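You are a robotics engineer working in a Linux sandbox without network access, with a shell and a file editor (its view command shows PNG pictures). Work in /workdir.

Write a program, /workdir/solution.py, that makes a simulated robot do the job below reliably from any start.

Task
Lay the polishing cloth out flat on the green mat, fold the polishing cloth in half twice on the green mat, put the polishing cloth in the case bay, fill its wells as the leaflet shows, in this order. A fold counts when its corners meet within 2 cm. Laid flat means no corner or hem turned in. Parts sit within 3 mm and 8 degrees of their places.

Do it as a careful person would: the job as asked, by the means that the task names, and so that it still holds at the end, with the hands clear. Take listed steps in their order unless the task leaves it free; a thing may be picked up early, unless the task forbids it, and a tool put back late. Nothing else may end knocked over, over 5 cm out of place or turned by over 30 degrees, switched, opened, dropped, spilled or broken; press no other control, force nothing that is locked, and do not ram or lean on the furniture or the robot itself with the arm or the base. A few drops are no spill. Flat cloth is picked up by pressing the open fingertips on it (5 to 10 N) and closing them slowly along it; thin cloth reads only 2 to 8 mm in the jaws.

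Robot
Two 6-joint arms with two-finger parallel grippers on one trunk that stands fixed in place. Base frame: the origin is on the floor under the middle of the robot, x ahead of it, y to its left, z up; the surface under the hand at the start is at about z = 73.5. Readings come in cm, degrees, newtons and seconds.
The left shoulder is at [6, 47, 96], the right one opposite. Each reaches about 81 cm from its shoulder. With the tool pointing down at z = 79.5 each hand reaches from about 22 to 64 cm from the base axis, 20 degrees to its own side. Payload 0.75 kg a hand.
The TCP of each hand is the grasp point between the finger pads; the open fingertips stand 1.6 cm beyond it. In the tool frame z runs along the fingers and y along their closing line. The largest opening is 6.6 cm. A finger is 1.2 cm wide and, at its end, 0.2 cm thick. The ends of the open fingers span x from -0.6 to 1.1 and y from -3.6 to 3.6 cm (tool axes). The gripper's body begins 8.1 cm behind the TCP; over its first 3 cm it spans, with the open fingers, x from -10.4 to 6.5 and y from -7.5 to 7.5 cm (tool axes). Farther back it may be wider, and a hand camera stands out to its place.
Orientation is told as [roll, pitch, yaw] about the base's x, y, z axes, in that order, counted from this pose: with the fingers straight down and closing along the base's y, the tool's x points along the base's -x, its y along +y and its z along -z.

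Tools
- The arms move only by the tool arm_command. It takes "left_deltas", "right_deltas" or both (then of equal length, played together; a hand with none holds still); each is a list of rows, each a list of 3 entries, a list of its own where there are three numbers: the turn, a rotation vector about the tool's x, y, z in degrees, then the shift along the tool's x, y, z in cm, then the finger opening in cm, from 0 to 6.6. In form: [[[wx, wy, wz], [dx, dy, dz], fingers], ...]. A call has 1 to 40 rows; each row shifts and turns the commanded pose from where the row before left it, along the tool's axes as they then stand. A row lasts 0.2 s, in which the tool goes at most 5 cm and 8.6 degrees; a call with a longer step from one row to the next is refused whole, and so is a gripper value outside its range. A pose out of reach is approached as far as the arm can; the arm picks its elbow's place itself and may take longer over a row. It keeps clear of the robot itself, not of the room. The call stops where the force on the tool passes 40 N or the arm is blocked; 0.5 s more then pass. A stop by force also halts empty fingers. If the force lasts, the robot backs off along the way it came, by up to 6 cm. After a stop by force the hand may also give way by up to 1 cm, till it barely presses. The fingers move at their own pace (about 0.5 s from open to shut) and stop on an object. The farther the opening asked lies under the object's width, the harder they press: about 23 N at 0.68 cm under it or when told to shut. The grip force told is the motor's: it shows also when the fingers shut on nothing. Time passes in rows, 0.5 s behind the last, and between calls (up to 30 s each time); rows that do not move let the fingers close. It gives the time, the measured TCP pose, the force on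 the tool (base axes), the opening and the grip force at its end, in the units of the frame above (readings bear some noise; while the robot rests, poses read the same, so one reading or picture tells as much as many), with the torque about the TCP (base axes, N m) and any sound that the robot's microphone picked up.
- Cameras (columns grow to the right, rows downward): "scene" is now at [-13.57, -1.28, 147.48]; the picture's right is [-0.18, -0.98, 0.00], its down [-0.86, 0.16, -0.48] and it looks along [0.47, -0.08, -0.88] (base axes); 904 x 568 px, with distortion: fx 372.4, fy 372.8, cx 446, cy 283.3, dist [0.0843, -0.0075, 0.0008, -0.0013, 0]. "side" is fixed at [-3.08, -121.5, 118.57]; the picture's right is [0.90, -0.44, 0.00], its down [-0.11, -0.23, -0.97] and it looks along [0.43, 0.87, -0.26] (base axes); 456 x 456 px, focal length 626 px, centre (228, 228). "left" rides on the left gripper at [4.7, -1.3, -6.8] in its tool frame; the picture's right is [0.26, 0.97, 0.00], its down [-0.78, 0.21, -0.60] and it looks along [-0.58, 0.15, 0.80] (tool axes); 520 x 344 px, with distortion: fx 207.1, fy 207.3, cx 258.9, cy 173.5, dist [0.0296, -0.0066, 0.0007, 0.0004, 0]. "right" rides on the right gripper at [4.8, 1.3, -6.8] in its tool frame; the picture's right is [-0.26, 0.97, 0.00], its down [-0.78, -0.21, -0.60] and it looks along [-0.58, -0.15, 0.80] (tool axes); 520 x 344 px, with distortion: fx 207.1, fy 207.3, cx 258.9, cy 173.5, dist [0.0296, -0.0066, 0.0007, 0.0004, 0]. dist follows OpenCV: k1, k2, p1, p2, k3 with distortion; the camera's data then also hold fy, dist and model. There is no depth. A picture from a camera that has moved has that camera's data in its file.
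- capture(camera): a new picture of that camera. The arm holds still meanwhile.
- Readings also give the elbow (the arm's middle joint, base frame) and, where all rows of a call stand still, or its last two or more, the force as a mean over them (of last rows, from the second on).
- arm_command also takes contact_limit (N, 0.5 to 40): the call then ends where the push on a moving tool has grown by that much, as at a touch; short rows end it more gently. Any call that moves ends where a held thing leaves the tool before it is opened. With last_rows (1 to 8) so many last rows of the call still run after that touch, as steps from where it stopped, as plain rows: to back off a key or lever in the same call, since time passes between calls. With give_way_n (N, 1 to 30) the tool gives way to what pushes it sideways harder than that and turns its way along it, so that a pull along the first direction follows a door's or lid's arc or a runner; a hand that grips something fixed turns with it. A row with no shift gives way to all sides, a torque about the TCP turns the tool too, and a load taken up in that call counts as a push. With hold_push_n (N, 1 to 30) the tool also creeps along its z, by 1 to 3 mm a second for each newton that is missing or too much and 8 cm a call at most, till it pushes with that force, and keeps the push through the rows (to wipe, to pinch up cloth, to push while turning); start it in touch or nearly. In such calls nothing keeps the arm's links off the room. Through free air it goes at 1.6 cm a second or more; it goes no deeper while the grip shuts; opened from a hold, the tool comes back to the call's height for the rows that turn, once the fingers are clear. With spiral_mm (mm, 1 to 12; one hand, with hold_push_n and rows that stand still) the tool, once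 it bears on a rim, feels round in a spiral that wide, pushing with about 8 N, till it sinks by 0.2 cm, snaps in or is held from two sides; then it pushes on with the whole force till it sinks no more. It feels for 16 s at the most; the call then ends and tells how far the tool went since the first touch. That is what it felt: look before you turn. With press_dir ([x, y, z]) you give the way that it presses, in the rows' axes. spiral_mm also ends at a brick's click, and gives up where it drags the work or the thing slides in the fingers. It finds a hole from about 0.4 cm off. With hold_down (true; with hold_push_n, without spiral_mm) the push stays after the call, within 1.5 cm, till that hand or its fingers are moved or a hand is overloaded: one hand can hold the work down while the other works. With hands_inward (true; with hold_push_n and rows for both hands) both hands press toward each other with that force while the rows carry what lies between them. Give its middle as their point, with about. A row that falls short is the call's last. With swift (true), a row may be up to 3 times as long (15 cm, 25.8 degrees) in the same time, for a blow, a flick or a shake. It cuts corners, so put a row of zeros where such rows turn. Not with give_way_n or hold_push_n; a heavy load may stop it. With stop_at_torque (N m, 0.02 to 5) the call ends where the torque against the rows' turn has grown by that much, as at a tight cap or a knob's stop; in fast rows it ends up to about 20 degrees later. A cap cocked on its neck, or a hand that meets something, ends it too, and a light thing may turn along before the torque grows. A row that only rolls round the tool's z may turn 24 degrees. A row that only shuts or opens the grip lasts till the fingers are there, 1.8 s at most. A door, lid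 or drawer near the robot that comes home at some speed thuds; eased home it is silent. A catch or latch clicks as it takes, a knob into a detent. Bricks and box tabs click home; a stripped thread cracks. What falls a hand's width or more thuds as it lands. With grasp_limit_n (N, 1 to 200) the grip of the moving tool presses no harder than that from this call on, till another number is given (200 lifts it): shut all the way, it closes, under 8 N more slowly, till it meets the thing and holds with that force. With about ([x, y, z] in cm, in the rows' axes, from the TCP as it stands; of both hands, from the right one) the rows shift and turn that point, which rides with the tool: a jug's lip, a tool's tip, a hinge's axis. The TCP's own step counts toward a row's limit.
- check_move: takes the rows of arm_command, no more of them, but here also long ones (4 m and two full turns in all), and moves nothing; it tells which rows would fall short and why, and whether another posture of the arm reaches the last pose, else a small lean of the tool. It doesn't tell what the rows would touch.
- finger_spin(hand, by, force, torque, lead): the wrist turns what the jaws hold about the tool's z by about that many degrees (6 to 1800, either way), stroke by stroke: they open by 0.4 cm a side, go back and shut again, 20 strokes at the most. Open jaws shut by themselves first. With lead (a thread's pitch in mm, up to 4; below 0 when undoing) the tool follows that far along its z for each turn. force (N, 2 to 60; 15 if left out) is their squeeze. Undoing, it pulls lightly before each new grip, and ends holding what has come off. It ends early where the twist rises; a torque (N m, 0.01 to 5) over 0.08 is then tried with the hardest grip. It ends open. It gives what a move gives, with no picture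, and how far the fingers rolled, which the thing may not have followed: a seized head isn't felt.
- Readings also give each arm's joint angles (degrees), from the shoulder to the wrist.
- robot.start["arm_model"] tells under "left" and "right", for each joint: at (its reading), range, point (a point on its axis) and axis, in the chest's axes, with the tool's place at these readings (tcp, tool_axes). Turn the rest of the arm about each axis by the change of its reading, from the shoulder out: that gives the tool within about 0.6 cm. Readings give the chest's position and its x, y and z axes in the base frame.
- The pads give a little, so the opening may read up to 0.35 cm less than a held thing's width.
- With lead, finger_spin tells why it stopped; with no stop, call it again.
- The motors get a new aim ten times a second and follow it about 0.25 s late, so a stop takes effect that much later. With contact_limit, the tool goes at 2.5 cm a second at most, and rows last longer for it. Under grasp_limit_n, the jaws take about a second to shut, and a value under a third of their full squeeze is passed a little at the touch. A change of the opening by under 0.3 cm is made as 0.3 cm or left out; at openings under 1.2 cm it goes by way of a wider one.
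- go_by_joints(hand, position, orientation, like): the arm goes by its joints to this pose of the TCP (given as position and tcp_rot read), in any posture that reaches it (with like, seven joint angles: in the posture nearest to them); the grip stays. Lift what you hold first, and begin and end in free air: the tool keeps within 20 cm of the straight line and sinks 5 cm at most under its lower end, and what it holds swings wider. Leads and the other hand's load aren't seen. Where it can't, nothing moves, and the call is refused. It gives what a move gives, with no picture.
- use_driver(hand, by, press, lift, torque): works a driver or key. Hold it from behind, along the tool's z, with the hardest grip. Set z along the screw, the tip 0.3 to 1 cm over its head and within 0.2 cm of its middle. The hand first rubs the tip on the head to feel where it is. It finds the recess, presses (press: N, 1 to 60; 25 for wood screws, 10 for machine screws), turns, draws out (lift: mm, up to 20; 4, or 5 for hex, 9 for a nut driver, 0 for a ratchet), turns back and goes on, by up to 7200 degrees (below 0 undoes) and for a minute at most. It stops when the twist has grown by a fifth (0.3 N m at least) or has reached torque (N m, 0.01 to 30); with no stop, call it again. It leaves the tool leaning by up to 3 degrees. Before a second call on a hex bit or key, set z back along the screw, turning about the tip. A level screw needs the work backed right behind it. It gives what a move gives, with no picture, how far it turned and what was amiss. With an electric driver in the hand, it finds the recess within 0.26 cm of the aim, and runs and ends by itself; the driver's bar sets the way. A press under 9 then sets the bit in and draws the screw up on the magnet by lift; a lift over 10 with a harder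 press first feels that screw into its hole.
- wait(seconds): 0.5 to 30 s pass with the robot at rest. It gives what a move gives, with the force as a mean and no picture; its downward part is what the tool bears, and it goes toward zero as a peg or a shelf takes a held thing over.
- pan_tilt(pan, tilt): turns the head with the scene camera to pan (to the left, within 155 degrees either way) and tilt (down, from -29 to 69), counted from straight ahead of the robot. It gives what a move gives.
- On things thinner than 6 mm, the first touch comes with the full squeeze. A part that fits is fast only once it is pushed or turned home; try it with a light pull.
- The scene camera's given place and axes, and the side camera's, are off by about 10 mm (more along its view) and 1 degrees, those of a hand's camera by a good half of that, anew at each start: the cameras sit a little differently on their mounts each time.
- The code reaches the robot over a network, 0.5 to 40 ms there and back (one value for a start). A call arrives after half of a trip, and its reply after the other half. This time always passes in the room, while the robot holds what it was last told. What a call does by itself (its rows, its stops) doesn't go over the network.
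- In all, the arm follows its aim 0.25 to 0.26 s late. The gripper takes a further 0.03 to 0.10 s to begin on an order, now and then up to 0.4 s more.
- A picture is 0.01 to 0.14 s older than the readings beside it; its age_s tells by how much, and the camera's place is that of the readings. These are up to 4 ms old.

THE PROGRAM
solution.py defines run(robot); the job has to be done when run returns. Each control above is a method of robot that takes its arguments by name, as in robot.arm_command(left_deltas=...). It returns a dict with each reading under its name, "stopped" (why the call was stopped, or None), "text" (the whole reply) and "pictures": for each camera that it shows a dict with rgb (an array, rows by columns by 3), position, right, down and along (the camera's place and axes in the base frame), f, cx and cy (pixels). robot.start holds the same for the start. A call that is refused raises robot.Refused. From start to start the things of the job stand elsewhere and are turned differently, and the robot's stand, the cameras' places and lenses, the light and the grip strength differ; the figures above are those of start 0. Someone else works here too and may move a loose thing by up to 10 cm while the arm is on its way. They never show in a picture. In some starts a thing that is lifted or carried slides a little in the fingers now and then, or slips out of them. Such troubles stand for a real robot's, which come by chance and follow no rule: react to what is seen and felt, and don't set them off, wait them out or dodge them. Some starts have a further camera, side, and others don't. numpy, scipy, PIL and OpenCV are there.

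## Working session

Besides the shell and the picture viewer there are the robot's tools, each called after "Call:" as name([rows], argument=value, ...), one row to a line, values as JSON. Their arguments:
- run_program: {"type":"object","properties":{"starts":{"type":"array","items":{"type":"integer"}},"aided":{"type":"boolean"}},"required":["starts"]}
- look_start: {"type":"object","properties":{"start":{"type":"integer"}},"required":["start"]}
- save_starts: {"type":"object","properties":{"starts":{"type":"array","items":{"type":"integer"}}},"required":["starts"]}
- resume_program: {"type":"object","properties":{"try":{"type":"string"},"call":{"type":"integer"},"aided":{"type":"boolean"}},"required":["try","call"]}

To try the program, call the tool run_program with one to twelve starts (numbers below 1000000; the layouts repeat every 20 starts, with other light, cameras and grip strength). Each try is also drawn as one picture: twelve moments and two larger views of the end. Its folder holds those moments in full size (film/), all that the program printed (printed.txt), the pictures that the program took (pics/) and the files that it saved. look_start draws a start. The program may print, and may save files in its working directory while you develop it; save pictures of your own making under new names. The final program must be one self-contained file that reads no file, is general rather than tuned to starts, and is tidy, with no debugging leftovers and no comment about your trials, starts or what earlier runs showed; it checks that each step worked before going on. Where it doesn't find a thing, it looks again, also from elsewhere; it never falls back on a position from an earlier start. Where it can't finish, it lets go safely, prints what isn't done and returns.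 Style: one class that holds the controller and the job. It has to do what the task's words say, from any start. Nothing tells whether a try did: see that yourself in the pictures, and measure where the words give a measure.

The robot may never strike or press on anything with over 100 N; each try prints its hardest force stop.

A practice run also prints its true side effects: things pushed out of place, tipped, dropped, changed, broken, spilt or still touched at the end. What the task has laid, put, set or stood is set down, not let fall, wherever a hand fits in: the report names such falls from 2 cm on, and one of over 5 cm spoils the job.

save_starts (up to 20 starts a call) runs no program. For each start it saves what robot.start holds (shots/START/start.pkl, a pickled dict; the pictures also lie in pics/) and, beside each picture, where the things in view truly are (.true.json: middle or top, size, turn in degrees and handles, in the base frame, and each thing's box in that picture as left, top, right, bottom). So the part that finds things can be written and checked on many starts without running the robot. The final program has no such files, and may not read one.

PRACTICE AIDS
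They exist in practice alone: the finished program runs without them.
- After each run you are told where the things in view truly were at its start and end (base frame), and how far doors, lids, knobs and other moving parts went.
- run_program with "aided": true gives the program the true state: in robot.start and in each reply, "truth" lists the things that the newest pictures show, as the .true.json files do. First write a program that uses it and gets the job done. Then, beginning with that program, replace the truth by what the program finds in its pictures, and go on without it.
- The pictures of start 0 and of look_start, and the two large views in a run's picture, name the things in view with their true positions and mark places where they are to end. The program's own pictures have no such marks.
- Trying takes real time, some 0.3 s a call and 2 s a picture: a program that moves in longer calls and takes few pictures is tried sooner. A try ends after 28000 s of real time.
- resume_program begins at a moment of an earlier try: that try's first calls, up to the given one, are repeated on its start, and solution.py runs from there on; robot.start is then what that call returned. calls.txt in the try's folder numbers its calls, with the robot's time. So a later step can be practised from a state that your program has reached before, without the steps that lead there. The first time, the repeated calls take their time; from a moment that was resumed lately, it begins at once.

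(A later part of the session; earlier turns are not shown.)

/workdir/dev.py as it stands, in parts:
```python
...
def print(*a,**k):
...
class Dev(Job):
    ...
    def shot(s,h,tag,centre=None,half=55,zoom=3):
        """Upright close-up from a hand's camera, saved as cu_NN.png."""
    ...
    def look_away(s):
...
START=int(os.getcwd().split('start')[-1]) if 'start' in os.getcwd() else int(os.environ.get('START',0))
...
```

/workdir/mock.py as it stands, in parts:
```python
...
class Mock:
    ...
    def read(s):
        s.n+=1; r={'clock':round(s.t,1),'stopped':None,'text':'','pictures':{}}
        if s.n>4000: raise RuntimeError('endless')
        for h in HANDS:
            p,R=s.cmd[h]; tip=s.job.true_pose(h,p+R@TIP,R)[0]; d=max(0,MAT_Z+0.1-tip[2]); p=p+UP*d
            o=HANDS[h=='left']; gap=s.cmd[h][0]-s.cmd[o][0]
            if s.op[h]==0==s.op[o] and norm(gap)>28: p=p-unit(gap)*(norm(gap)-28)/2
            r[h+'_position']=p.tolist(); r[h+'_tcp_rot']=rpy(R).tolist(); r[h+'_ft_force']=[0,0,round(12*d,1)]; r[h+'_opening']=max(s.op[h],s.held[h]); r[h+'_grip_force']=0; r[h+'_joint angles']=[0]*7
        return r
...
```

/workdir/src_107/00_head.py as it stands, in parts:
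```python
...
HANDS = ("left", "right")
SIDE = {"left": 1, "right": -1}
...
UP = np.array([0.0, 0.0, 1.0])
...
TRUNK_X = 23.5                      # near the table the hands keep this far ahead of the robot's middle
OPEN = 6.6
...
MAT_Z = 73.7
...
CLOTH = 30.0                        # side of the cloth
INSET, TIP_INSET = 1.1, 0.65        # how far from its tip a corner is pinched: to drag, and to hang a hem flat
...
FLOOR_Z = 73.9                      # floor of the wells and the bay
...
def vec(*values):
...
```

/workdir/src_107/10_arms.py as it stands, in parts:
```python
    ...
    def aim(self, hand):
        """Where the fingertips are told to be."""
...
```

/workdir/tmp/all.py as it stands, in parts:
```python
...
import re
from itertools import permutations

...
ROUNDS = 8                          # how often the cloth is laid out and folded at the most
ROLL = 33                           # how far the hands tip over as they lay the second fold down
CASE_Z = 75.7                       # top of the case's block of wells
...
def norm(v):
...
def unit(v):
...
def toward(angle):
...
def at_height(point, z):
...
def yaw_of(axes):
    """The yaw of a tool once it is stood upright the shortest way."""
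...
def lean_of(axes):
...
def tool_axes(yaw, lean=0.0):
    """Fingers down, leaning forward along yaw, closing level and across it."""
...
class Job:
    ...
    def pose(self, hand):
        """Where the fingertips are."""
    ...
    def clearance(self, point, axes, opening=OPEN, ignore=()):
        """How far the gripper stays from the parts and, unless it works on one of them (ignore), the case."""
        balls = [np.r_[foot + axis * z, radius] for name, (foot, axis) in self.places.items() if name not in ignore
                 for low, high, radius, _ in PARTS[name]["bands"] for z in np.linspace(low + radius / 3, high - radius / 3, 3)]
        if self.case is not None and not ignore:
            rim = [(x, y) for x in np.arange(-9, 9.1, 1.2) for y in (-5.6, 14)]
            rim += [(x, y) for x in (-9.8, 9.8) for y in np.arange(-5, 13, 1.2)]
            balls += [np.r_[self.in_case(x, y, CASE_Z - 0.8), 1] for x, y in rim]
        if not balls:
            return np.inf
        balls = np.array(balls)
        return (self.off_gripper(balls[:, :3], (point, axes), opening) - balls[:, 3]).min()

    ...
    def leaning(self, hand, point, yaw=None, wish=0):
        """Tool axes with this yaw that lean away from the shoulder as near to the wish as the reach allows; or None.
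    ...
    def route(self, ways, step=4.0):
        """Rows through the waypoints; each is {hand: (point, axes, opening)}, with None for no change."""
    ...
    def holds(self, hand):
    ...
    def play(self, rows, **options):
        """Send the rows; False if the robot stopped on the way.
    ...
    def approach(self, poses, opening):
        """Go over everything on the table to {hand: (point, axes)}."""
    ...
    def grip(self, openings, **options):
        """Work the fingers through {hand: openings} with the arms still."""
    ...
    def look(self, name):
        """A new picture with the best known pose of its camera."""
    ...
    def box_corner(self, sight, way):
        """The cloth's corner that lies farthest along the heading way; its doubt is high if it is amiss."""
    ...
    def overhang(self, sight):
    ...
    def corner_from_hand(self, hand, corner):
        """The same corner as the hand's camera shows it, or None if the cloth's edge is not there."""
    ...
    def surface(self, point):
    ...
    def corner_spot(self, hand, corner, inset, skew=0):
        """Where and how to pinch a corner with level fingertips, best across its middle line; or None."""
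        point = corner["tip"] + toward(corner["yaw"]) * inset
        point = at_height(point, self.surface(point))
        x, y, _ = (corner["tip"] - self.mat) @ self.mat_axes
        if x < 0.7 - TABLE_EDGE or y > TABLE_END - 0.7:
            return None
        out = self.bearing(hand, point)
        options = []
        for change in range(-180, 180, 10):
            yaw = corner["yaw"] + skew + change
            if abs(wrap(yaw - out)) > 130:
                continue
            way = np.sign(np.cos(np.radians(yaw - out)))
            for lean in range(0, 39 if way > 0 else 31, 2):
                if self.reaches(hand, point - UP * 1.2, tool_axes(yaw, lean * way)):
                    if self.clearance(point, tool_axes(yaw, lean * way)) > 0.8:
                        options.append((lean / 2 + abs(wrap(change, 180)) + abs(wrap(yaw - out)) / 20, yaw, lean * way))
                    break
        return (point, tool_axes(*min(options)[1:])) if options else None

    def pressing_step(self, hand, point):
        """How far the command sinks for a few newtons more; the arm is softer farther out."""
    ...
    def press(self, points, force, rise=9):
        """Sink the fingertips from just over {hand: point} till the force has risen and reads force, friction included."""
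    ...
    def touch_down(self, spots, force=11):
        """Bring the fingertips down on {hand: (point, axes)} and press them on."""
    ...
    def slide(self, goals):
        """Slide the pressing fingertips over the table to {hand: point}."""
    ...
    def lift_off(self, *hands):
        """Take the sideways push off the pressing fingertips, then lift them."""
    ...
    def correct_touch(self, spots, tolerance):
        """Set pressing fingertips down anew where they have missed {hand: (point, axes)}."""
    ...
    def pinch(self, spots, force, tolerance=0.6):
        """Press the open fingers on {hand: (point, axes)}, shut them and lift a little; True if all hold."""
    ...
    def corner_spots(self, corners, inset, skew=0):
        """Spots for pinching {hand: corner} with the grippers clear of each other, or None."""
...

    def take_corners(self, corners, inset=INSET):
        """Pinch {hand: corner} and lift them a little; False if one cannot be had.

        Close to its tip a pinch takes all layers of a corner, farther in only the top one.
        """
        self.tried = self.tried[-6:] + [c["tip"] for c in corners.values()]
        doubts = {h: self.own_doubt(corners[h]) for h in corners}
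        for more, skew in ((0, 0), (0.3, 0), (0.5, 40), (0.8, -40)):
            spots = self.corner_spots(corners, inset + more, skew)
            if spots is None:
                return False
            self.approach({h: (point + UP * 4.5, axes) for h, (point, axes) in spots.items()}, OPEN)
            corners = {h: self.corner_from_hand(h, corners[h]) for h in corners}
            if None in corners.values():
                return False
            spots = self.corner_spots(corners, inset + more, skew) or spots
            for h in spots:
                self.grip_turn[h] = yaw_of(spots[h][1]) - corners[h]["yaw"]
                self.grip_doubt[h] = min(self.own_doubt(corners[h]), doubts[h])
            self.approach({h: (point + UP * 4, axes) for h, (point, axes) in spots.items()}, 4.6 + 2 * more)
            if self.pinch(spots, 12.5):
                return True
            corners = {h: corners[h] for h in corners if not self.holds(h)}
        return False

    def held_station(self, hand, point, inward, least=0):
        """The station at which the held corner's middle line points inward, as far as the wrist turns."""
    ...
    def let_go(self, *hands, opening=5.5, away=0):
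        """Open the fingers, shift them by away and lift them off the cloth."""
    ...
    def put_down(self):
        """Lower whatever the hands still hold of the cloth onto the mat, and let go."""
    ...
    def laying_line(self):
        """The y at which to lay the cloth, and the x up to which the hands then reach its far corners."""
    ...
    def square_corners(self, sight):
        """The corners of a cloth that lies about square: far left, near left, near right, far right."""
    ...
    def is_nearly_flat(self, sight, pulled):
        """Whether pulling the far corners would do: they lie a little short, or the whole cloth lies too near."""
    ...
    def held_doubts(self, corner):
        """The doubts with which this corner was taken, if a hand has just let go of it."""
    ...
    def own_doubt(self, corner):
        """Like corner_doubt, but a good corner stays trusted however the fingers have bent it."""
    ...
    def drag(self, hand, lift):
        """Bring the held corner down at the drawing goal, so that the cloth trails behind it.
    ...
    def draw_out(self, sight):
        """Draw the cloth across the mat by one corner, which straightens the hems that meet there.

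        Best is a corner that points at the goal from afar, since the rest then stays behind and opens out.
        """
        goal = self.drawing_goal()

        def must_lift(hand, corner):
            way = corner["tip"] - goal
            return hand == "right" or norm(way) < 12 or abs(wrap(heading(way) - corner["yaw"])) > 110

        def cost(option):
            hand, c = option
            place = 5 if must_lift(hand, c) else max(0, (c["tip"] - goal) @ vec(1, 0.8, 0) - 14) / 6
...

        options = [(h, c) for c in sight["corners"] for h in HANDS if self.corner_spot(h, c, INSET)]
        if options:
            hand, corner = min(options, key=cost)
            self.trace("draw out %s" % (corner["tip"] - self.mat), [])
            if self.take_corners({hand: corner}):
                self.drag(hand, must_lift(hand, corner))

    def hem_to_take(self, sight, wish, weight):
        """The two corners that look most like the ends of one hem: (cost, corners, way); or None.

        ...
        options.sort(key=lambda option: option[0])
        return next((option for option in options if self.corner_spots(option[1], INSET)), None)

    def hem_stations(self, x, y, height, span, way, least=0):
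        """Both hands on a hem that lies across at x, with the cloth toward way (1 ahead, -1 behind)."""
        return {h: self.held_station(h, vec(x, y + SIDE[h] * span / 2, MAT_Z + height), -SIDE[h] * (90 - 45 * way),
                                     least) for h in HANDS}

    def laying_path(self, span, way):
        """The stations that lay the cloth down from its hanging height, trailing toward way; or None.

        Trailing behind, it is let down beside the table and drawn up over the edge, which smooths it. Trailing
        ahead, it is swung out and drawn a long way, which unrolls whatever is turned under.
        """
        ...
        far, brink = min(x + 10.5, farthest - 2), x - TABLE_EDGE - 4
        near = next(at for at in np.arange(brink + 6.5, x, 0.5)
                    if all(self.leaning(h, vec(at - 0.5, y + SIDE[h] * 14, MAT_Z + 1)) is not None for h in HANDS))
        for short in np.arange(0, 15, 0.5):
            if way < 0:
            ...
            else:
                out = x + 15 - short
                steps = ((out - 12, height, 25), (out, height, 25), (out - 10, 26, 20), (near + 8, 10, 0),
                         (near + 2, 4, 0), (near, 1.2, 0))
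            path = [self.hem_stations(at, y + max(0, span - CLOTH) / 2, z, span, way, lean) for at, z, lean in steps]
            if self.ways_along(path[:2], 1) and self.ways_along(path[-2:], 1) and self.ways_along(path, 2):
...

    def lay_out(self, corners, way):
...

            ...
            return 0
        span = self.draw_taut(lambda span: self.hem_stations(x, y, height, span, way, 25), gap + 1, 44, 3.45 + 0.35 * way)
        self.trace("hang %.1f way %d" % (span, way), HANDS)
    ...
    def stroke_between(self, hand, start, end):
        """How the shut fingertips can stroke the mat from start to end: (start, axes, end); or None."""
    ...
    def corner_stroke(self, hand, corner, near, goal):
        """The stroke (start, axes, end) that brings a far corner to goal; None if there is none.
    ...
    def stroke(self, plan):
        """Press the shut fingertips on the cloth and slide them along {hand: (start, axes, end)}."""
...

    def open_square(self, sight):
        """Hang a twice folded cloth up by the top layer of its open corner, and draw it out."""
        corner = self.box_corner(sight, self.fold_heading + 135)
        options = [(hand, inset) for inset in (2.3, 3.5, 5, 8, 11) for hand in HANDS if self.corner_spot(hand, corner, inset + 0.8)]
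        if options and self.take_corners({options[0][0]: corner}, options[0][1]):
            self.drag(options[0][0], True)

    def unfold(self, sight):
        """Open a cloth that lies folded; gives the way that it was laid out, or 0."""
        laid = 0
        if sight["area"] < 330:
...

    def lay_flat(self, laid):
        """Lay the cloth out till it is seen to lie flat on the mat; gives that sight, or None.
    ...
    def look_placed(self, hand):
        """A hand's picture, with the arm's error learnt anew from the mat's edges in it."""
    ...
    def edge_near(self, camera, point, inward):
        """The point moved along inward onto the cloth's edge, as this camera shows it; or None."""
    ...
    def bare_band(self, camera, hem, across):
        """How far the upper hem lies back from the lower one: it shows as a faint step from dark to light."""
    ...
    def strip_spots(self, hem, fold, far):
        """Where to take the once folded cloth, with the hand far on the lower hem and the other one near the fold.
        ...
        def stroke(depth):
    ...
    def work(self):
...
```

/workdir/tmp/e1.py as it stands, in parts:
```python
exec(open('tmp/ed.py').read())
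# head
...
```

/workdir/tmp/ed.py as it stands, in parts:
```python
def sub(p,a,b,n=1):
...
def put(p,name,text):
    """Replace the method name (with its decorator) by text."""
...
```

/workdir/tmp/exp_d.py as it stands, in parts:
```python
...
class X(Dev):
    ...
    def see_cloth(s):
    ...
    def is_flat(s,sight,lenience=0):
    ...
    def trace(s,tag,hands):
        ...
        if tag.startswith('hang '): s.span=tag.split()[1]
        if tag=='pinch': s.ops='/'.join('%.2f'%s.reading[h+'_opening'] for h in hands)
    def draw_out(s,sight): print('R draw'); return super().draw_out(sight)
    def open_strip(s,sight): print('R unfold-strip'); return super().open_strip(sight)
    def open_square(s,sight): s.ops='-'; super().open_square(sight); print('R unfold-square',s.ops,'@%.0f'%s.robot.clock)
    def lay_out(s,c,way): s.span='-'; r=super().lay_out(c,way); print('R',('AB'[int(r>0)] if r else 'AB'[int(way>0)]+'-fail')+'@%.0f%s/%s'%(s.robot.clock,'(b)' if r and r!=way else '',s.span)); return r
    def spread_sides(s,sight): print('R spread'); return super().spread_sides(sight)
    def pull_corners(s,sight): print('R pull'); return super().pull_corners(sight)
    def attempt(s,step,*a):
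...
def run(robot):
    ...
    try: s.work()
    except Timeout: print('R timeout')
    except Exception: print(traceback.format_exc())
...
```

```bash
cd /workdir && cat > tmp/p1.py <<'E'
exec(open('tmp/ed.py').read())
sub('A','''            rim = [(x, y) for x in np.arange(-9, 9.1, 1.2) for y in (-5.6, 14)]''','''            rim = [(x, y) for x in np.arange(-9, 9.1, 1.2) for y in (-13, -10.5, -8, -5.6, 14)]''')
sub('CH','''                    if self.clearance(point, tool_axes(yaw, lean * way)) > 0.8:''','''                    if min(self.clearance(point, tool_axes(yaw, lean * way), opening) for opening in (1, OPEN)) > 0.8:''')
put('CH','take_corners','''
    def take_corners(self, told, inset=INSET):
        """Pinch {hand: corner} and lift them a little; False if one cannot be had.

        Close to its tip a pinch takes all layers of a corner, farther in only the top one. A hand's camera can
        mistake a raised fold for the corner, so every other try goes by the place told where the two differ much.
        """
        self.tried = self.tried[-6:] + [c["tip"] for c in told.values()]
        doubts, corners = {h: self.own_doubt(told[h]) for h in told}, told
        for more, skew, wary in ((0, 0, False), (0.3, 0, True), (0.5, 40, False), (0.8, -40, True)):
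            spots = self.corner_spots(corners, inset + more, skew)
            if spots is None:
                return False
            self.approach({h: (point + UP * 4.5, axes) for h, (point, axes) in spots.items()}, OPEN)
            corners = {h: self.corner_from_hand(h, told[h]) for h in corners}
            if None in corners.values():
                return False
            corners = {h: told[h] if wary and norm(c["tip"] - told[h]["tip"]) > 1.8 else c for h, c in corners.items()}
            spots = self.corner_spots(corners, inset + more, skew) or spots
            for h in spots:
                self.grip_turn[h] = yaw_of(spots[h][1]) - corners[h]["yaw"]
                self.grip_doubt[h] = min(self.own_doubt(corners[h]), doubts[h])
            self.approach({h: (point + UP * 4, axes) for h, (point, axes) in spots.items()}, 4.6 + 2 * more)
            if self.pinch(spots, 12.5):
                return True
            corners = {h: corners[h] for h in corners if not self.holds(h)}
        return False
''')
sub('FL','''if self.corner_spots(option[1], INSET)), None)''','''if self.corner_spots(option[1], TIP_INSET)), None)''')
sub('FL','''        if options:
            hand, corner = min(options, key=cost)
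            self.trace("draw out %s" % (corner["tip"] - self.mat), [])
            if self.take_corners({hand: corner}):
                self.drag(hand, must_lift(hand, corner))
''','''        if not options or self.surface(sight["outline"].mean(0)) == FLOOR_Z:
            return self.open_square(sight)
        hand, corner = min(options, key=cost)
        self.trace("draw out %s" % (corner["tip"] - self.mat), [])
        if self.take_corners({hand: corner}):
            self.drag(hand, must_lift(hand, corner))
''')
put('FL','hem_stations','''
    def hem_stations(self, x, y, height, span, way, least=0):
        """Both hands on a hem that lies across at x, with the cloth toward way (1 ahead, -1 behind).

        A span wider than a hem reaches out to the left, away from the parts.
        """
        y += max(0, span - CLOTH) / 2
        return {h: self.held_station(h, vec(x, y + SIDE[h] * span / 2, MAT_Z + height), -SIDE[h] * (90 - 45 * way),
                                     least) for h in HANDS}
''')
sub('FL','''        near = next(at for at in np.arange(brink + 6.5, x, 0.5)
                    if all(self.leaning(h, vec(at - 0.5, y + SIDE[h] * 14, MAT_Z + 1)) is not None for h in HANDS))
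''','''        nearest = next(at for at in np.arange(TRUNK_X + 1, x, 0.5)
                       if all(self.leaning(h, vec(at - 0.5, y + SIDE[h] * 14, MAT_Z + 1)) is not None for h in HANDS))
''')
sub('FL','''                out = x + 15 - short
''','''                out = x + 15 - short
                near = max(nearest, brink + 6.5 - 2 * max(0, short - 1.5))
''')
sub('FL','''self.hem_stations(at, y + max(0, span - CLOTH) / 2, z, span, way, lean)''','''self.hem_stations(at, y, z, span, way, lean)''')
sub('FL','''gap + 1, 44, 3.45''','''gap + 1, 41.5, 3.45''')
put('FL','pull_corners','''
    def stroke_corners(self, corners, stroke_for):
        """Look closely at {hand: corner}, then stroke each as stroke_for(hand, corner) plans it."""
        plan = {h: stroke_for(h, corners[h]) for h in HANDS}
        if None in plan.values():
            return
        self.approach({h: (point + UP * 6, axes) for h, (point, axes, _) in plan.items()}, OPEN)
        corners = {h: self.corner_from_hand(h, corners[h]) for h in HANDS}
        if None not in corners.values():
            plan = {h: stroke_for(h, corners[h]) or plan[h] for h in HANDS}
            self.trace("strokes %s" % [((p - self.mat)[:2].round(1), (e - self.mat)[:2].round(1)) for p, _, e in plan.values()], [])
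            self.stroke(plan)

    def pull_corners(self, sight):
        """Stroke the far corners out to where they belong, which draws the whole cloth onto the mat.

        Where that is out of reach, corners that have just been let go are first smoothed as far as the hands get.
        """
        far_left, near_left, near_right, far_right = self.square_corners(sight)
        near = {"left": near_left["tip"], "right": near_right["tip"]}
        middle = vec(np.clip(max(tip[0] for tip in near.values()) + CLOTH + 0.2, self.mat[0] + 12.4, self.mat[0] + 17),
                     np.clip((near["left"] + near["right"])[1] / 2, self.mat[1] - 2.4, self.mat[1] + 2), MAT_Z)
        if self.held_doubts(far_right) and self.laying_line()[1] < self.mat[0] + 12:
            middle[:2] = self.laying_line()[::-1]
        self.let_go_at = []
        corners = {h: dict(corner, tip=min(sight["outline"], key=lambda p: norm(p - corner["tip"])))
                   for h, corner in zip(HANDS, (far_left, far_right))}
        self.stroke_corners(corners, lambda h, corner: self.corner_stroke(
            h, corner, near[h], middle + vec(0, SIDE[h] * (CLOTH / 2 + 0.1), 0)))

    def is_rucked(self, sight):
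        """Whether the far corners have been pushed far enough, but the near ones have followed too far."""
        tips = np.array([corner["tip"] for corner in self.square_corners(sight)]) - self.mat
        return (self.laying_line()[1] < self.mat[0] + 12 and tips[::3, 0].min() > 11
                and norm(tips[::3] - tips[1:3]).min() < CLOTH - 1.4)

    def draw_back(self, sight):
        """Stroke the near corners back, which takes the ruck out."""
        far_left, near_left, near_right, far_right = self.square_corners(sight)
        goals = {"left": far_left["tip"] - vec(CLOTH, 0, 0), "right": far_right["tip"] - vec(CLOTH, 0, 0)}
        self.stroke_corners({"left": near_left, "right": near_right}, lambda h, corner: self.stroke_between(
            h, *(at_height(tip + toward(-45 * SIDE[h]) * 1.8, MAT_Z) for tip in (corner["tip"], goals[h]))))
''')
put('FL','open_square','''
    def open_square(self, sight):
        """Hang a twice folded cloth up, best by the top layer of its open corner, and draw it out."""
        corners = sorted((self.box_corner(sight, self.fold_heading + way) for way in (135, 225, 45, 315)), key=self.tries_at)
        for corner, inset, hand in product(corners, (2.3, 3.5, 5, 8, 11), HANDS):
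            if all(self.corner_spot(hand, corner, inset + more) for more in (0, 0.8)):
                if self.take_corners({hand: corner}, inset):
                    self.drag(hand, True)
                return
''')
sub('H','from itertools import permutations','from itertools import permutations, product')
put('FL','lay_flat','''
    def smooth(self, laid, lenience):
        """Stroke the cloth for as long as it is nearly flat and gains by it; gives (the last sight, whether it is flat)."""
        scores, pulls = [], 0
        while True:
            sight = self.see_cloth()
            if sight is None or self.is_flat(sight, min(lenience + max(0, pulls - 1) / 2, 1.5)):
                return sight, True
            scores.append(sight["area"] - 15 * max(0, self.overhang(sight)))
            if sum(np.diff(scores) < 8) > 2 or len(scores) > 8 or not self.is_nearly_flat(sight, pulls):
                return sight, False
            if laid and min(c["angle"] for c in self.square_corners(sight)[::3]) < 77:
                laid = 0
                self.spread_sides(sight)
            elif self.is_rucked(sight):
                self.draw_back(sight)
            else:
                pulls += 1
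                self.pull_corners(sight)

    def lay_flat(self, laid):
        """Lay the cloth out till it is seen to lie flat on the mat; gives that sight, or None.

        laid is the way that it has just been laid out, or 0.
        """
        ways = [laid]
        for attempt in range(LAYINGS):
            sight, over = self.smooth(ways[-1], attempt // 4 / 2)
            if over:
                return sight
            hem = self.hem_to_take(sight, -ways[-1] or -1, 6 if ways[-1] else 2)
            self.trace("hem %s" % (hem and (round(hem[0], 1), hem[2]),), [])
            if hem and hem[0] < (13 if self.tried else 2.5) and ways[-2:] != [hem[2]] * 2:
                ways.append(self.lay_out(*hem[1:]))
            else:
                ways.append(0)
                self.draw_out(sight)
            self.put_down()
        return None
''')
sub('FL','''gives (the last sight, whether it is flat)."""''','''gives (the last sight, whether to stop there)."""''')
sub('H','''ROLL = 33 ''','''LAYINGS = 30                        # how often it is taken up in one round to get it flat
ROLL = 33 ''')
E
python3 tmp/p1.py && cat > tmp/exp_e.py <<'E'
exec(open('/workdir/tmp/exp_d.py').read().split('class Y')[0])
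class Z(X):
    LIMIT=400
    def draw_back(s,sight): print('R back'); return super().draw_back(sight)
    def trial(s,shift,opening,inset,slow,nopen):
        c=s.corners(); o=np.argsort(c[:,1]); R_,L_=c[o[:2]],c[o[2:]]
        lowR,lowL=R_[np.argmin(R_[:,2])],L_[np.argmin(L_[:,2])]
        sight=s.sight
        if shift==0:
            hem,fold=((s.box_corner(sight,w)['tip']+s.box_corner(sight,-w)['tip'])/2 for w in (45,135)); across=unit(hem-fold)
        else:
            sg=np.sign(shift); end=lowL if sg>0 else lowR; f=s.box_corner(sight,135*sg)['tip']; across=unit(at_height(end-f,0)); v=np.cross(UP,across)
            hem=at_height(end,MAT_Z+.1)-v*sg*7.45; fold=hem-across*15
        far,near='left','right'; spots=s.strip_spots(hem,fold,far)[1]
        if spots is None: print('R T none'); return
        def hover(hand,height,back=0.0,aside=0.0,opening=None):
            return {hand:(spots[hand][0]+UP*height-across*back+np.cross(UP,across)*SIDE[hand]*aside,spots[hand][1],opening)}
        s.approach({h:hover(h,13,5)[h][:2] for h in HANDS},OPEN)
        for h in HANDS: s.look_placed(h)
        bare=0
        for _ in range(2):
            s.play(s.route([{**hover(far,4,bare+1.3,0,4.6),**hover(near,7,3,11,nopen)}],3))
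            s.touch_down({far:hover(far,0,bare+1.3)[far][:2]}); s.slide({far:s.pose(far)[0]-across*(1.75+inset-bare*.7)}); s.lift_off(far)
            s.play(s.route([hover(far,4,opening=opening)]*3,3)); cam=s.look(far); hem=s.edge_near(cam,hem,across)
            if hem is None: return
            bare=s.bare_band(cam,hem,across)
            if bare>.75+inset: break
        s.play(s.route([hover(near,4)]*3,3)); fold=s.edge_near(s.look(near),fold,across)
        if fold is None: return
        spots=s.strip_spots(hem-across*(inset-.1),fold,far)[1] or spots
        s.touch_down(spots,13); s.correct_touch(spots,.2)
        s.press({h:p for h,(p,_) in spots.items() if s.reading[h+'_ft_force'][2]<12},13,0)
        D={h:s.pose(h)[0] for h in HANDS}; F=[s.reading[h+'_ft_force'][2] for h in HANDS]; O=[s.reading[h+'_opening'] for h in HANDS]
        eased=lambda f:{h:(A[h][0]+UP*.6*s.pressing_step(h,spots[h][0]),A[h][1],max(0,f*{far:opening,near:nopen}[h])) for h in HANDS}
        A={h:s.aim(h) for h in HANDS}
        ok=s.play(s.route([eased(f) for f in ((.88,.76,.64,.52,.4,0,0) if slow else (0,0))]))
        if not ok:
            s.press({h:p for h,(p,_) in spots.items()},13); s.grip({h:[0,0] for h in HANDS})
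        s.play(s.route([{h:(p+UP*2.6,a,0) for h,(p,a) in spots.items()}],.8)); s.grip({h:[0] for h in HANDS})
        ops=[s.reading[h+'_opening'] for h in HANDS]; v=np.cross(UP,across)
        for h in HANDS: s.shot(h,'%d %s %.2f'%(START,h[0],s.reading[h+'_opening']),half=100)
        print('R T sh%+d open %.1f in %.1f slow %d OP %.2f | nopen %.1f OP %.2f | bare %.1f farin %.2f nearin %.2f lat %.2f %.2f F %.0f %.0f ln %.0f %s'%(shift,opening,inset,slow,ops[0],nopen,ops[1],bare,(hem-D[far])@across,(D[near]-fold)@across,(D[far]-hem)@v,(D[near]-fold)@v,*F,lean_of(spots[near][1]),'' if ok else 'STOP'))
        s.play(s.route([{h:(at_height(s.aim(h)[0],MAT_Z+.5),s.aim(h)[1],None) for h in HANDS}],1.5)); s.let_go(*HANDS); s.see_cloth()
    def do_cloth(s):
        sight=s.lay_flat(0)
        if START%20 in (1,5): return False
        s.LIMIT=330; s.fold_heading=-90; sight=s.attempt(s.fold_once,sight)
        if not 425<sight['area']<460: return False
        k=START//2
        for i,shift in enumerate((0,-1,1)):
            s.trial(shift,(3.7,4.3,5.2)[(k+i)%3],(.1,.5)[(k//3+i)%2],(k+i//2)%2,(3.7,4.3,5.2)[(k+2*i+k//3)%3])
        return False
def run(robot):
    s=Dev(robot); s.__class__=Z
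    try: s.work()
    except Timeout: print('R timeout')
    except Exception: print(traceback.format_exc())
    finally: s.held=None; s.look_away()
E
cp tmp/exp_e.py solution.py; cat mock.py | head -60; python3 -c "
for S in (620,622,624,626,628,630,636,638,640,646):
    k=S//2; print(S,[((3.7,4.3,5.2)[(k+i)%3],(.1,.5)[(k//3+i)%2],(k+i//2)%2,(3.7,4.3,5.2)[(k+2*i+k//3)%3]) for i in range(3)])"
```

```text
"""Smoke-test robot: ideal arms, pictures made from saved scene snapshots. usage: Mock(run, state, [snap indices]); job = mock_job(...)"""
import pickle,os,numpy as np,cv2
import dev
from dev import *
from builtins import print
class Refused(Exception): pass
class Mock:
    Refused=Refused
    def __init__(s,run,snaps,job):
        s.snaps=[pickle.load(open(f'/workdir/runs/{run}/snap_{k:02d}.pkl','rb')) for k in snaps]; s.i=0; s.job=job
        s.start=pickle.load(open('/workdir/shots/0/start.pkl','rb')); s.cmd={h:job.read_tcp(h) for h in HANDS}; s.op={h:OPEN for h in HANDS}; s.t=0; s.n=0
        s.hand={h:job.camera_of(s.start['pictures'][h]) for h in HANDS}; s.held={h:0.2 for h in HANDS}
    def read(s):
        s.n+=1; r={'clock':round(s.t,1),'stopped':None,'text':'','pictures':{}}
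        if s.n>4000: raise RuntimeError('endless')
        for h in HANDS:
            p,R=s.cmd[h]; tip=s.job.true_pose(h,p+R@TIP,R)[0]; d=max(0,MAT_Z+0.1-tip[2]); p=p+UP*d
            o=HANDS[h=='left']; gap=s.cmd[h][0]-s.cmd[o][0]
            if s.op[h]==0==s.op[o] and norm(gap)>28: p=p-unit(gap)*(norm(gap)-28)/2
            r[h+'_position']=p.tolist(); r[h+'_tcp_rot']=rpy(R).tolist(); r[h+'_ft_force']=[0,0,round(12*d,1)]; r[h+'_opening']=max(s.op[h],s.held[h]); r[h+'_grip_force']=0; r[h+'_joint angles']=[0]*7
        return r
    def arm_command(s,**k):
        for h in HANDS:
            rows=k.get(h+'_deltas',[]); assert len(rows)<=40
            for w,d,o in rows:
                assert norm(np.array(d))<=5.001 and norm(np.array(w))<=8.6 and 0<=o<=6.6,(w,d,o)
                p,R=s.cmd[h]; s.cmd[h]=(p+R@d,R@turn(w))
                if s.op[h]==0 and o>0 and (h=='right' or s.op['right']>0): s.i=min(s.i+1,len(s.snaps)-1)
                s.op[h]=o
        s.t+=1; return s.read()
    def check_move(s,**k): return dict(s.read(),text='all rows reach')
    def pan_tilt(s,**k): return s.read()
    def wait(s,**k): return s.read()
    def capture(s,camera):
        tag,cam,mat,_,c,t=s.snaps[s.i]; J=s.job
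        if camera=='scene': k=dict(cam); k=dict(k,at=k['at']-J.head_error[:3],axes=turn(-J.head_error[3:])@k['axes']); rgb=cam['rgb']
        elif camera=='side': raise Refused()
        else:
            r=s.read(); p=np.array(r[camera+'_position']); R=s.cmd[camera][1]; tip=p+R@TIP; k=dict(s.hand[camera],name=camera)
            true=J.mounted(k,J.true_pose(camera,tip,R)); y,x=np.mgrid[:344,:520]
            P=J.on_plane(true,np.c_[x.ravel(),y.ravel()],73.8); rgb=J.sample(cam['rgb'].astype(np.float32),J.project(cam,P).reshape(344,520,2))
            o,A=J.told_mount[camera]; k=dict(k,at=tip+R@o,axes=R@A)
        L=k['lens']; r=s.read(); r['truth']=[t,{'name':'green mat','top':J.mat.tolist()}] if t else []
        if t and c is not None: r['truth'][0]=dict(t,own_corners=c.tolist())
        r['pictures']={camera:dict(rgb=rgb/J.gains[camera],position=k['at'],right=k['axes'][:,0],down=k['axes'][:,1],along=k['axes'][:,2],f=L[0,0],fy=L[1,1],cx=L[0,2],cy=L[1,2],dist=k['dist'])}
        return r
def mock_job(run,snaps):
    class R: start=pickle.load(open('/workdir/shots/0/start.pkl','rb')); Refused=Refused
    fresh=Dev(R); s=Dev.restore(R,run,snaps[0]); s.__dict__=dict(fresh.__dict__,**s.__dict__); s.let_go_at=[]; s.k=0
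    s.robot=Spy(Mock(run,snaps,s)); s.setup=lambda:None; s.calibrate_head=lambda:True; s.calibrate_arm=lambda h:True
    os.makedirs('/workdir/tmp/mock',exist_ok=True); os.chdir('/workdir/tmp/mock'); os.system('rm -f /workdir/tmp/mock/*'); return s
if __name__=='__main__':
    import sys
    run,snaps=sys.argv[1],[int(k) for k in sys.argv[2].split(',')]
    s=mock_job(run,snaps); ns={}; exec(open('/workdir/solution.py').read(),ns); ns['Dev']=lambda robot:s; ns['run'](None)
    log=open('log.txt').read(); print(s.robot.n,'calls;',len(log.splitlines()),'lines'); print(log[log.index('Traceback'):][-900:] if 'Traceback' in log else 'no traceback')
620 [(4.3, 0.5, 0, 5.2), (5.2, 0.1, 0, 4.3), (3.7, 0.5, 1, 3.7)]
622 [(5.2, 0.5, 1, 3.7), (3.7, 0.1, 1, 5.2), (4.3, 0.5, 0, 4.3)]
624 [(3.7, 0.1, 0, 5.2), (4.3, 0.5, 0, 4.3), (5.2, 0.1, 1, 3.7)]
626 [(4.3, 0.1, 1, 3.7), (5.2, 0.5, 1, 5.2), (3.7, 0.1, 0, 4.3)]
628 [(5.2, 0.1, 0, 4.3), (3.7, 0.5, 0, 3.7), (4.3, 0.1, 1, 5.2)]
630 [(3.7, 0.5, 1, 3.7), (4.3, 0.1, 1, 5.2), (5.2, 0.5, 0, 4.3)]
636 [(3.7, 0.1, 0, 4.3), (4.3, 0.5, 0, 3.7), (5.2, 0.1, 1, 5.2)]
638 [(4.3, 0.1, 1, 5.2), (5.2, 0.5, 1, 4.3), (3.7, 0.1, 0, 3.7)]
640 [(5.2, 0.1, 0, 3.7), (3.7, 0.5, 0, 5.2), (4.3, 0.1, 1, 4.3)]
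646 [(5.2, 0.5, 1, 4.3), (3.7, 0.1, 1, 3.7), (4.3, 0.5, 0, 5.2)]
```

```bash
cd /workdir && START=600 python3 mock.py 107_start600 3,4,4,4,4,4,4,4 && grep '^R ' tmp/mock/log.txt | cut -c1-170; START=601 timeout 300 python3 mock.py 107_start601 6,6,10,10,19 ; grep -E '^R |strokes' tmp/mock/log.txt | cut -c1-150 | head -20
```

```text
463 calls; 146 lines
no traceback
R pull
R A@46/26.4
R B@81/28.1
R A@108/26.5
R B@143/28.1
R A@170/26.5
R B@205/28.1
R A@232/26.5
R B@267/28.1
R A@294/26.5
R B@329/28.1
R A@356/26.5
R B@391/28.1
R A@418/26.5
R timeout
461 calls; 155 lines
no traceback
R back
[8] strokes [(array([-15.1,  11.2]), array([-14.9,  13.7])), (array([-11.9, -15.1]), array([-16.1, -13.4]))] t=4
R back
[30] strokes [(array([-15.1,  11.2]), array([-14.9,  13.7])), (array([-11.9, -15.1]), array([-16.1, -13.4]))] t=23
R pull
[52] strokes [(array([ 2.8, 12.4]), array([11.5, 11.8])), (array([ -8.9, -15.6]), array([  0.6, -15.9]))] t=42
R A@91/26.6
R pull
[109] strokes [(array([ 2.9, 17. ]), array([ 3.6, 14.2])), (array([  0.5, -11.5]), array([  1.7, -14. ]))] t=93
R pull
[128] strokes [(array([ 2.9, 17. ]), array([12.1, 16.2])), (array([-6.8, -9.3]), array([  2.7, -11.5]))] t=109
R pull
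[152] strokes [(array([ 2.9, 17. ]), array([12.1, 16.2])), (array([-6.8, -9.3]), array([  2.7, -11.5]))] t=130
R draw
R pull
[198] strokes [(array([ 2.9, 17. ]), array([12.1, 16.2])), (array([-6.8, -9.3]), array([  2.7, -11.5]))] t=171
R pull
[222] strokes [(array([ 2.9, 17. ]), array([12.1, 16.2])), (array([-6.8, -9.3]), array([  2.7, -11.5]))] t=192
R pull
[246] strokes [(array([ 2.9, 17. ]), array([12.1, 16.2])), (array([-6.8, -9.3]), array([  2.7, -11.5]))] t=213
```

```bash
cd /workdir && START=626 python3 mock.py 107_start606 3,4,4,4,4,4,4,4 && grep '^R ' tmp/mock/log.txt | cut -c1-170
```

```text
212 calls; 41 lines
no traceback
R flat@3 a865 lnrf [29.5 29.3 28.9 29.5] diag [41.2 41.7] z [0.1 0.1 0.2 0.7] top 0.8 over 0.0 #0
R fold_once True 0.20/0.20 a445 [15.3 30.3]  @31 #1
R T sh+0 open 4.3 in 0.1 slow 1 OP 0.20 | nopen 3.7 OP 0.20 | bare 0.2 farin 0.09 nearin 0.63 lat -0.04 0.04 F 15 18 ln 26 
R T sh-1 open 5.2 in 0.5 slow 1 OP 0.20 | nopen 5.2 OP 0.20 | bare 0.2 farin 0.49 nearin 0.63 lat -0.04 0.04 F 13 16 ln 38 
R T sh+1 open 3.7 in 0.1 slow 0 OP 0.20 | nopen 4.3 OP 0.20 | bare 0.2 farin 0.09 nearin 0.63 lat -0.04 0.04 F 15 17 ln 30 
```

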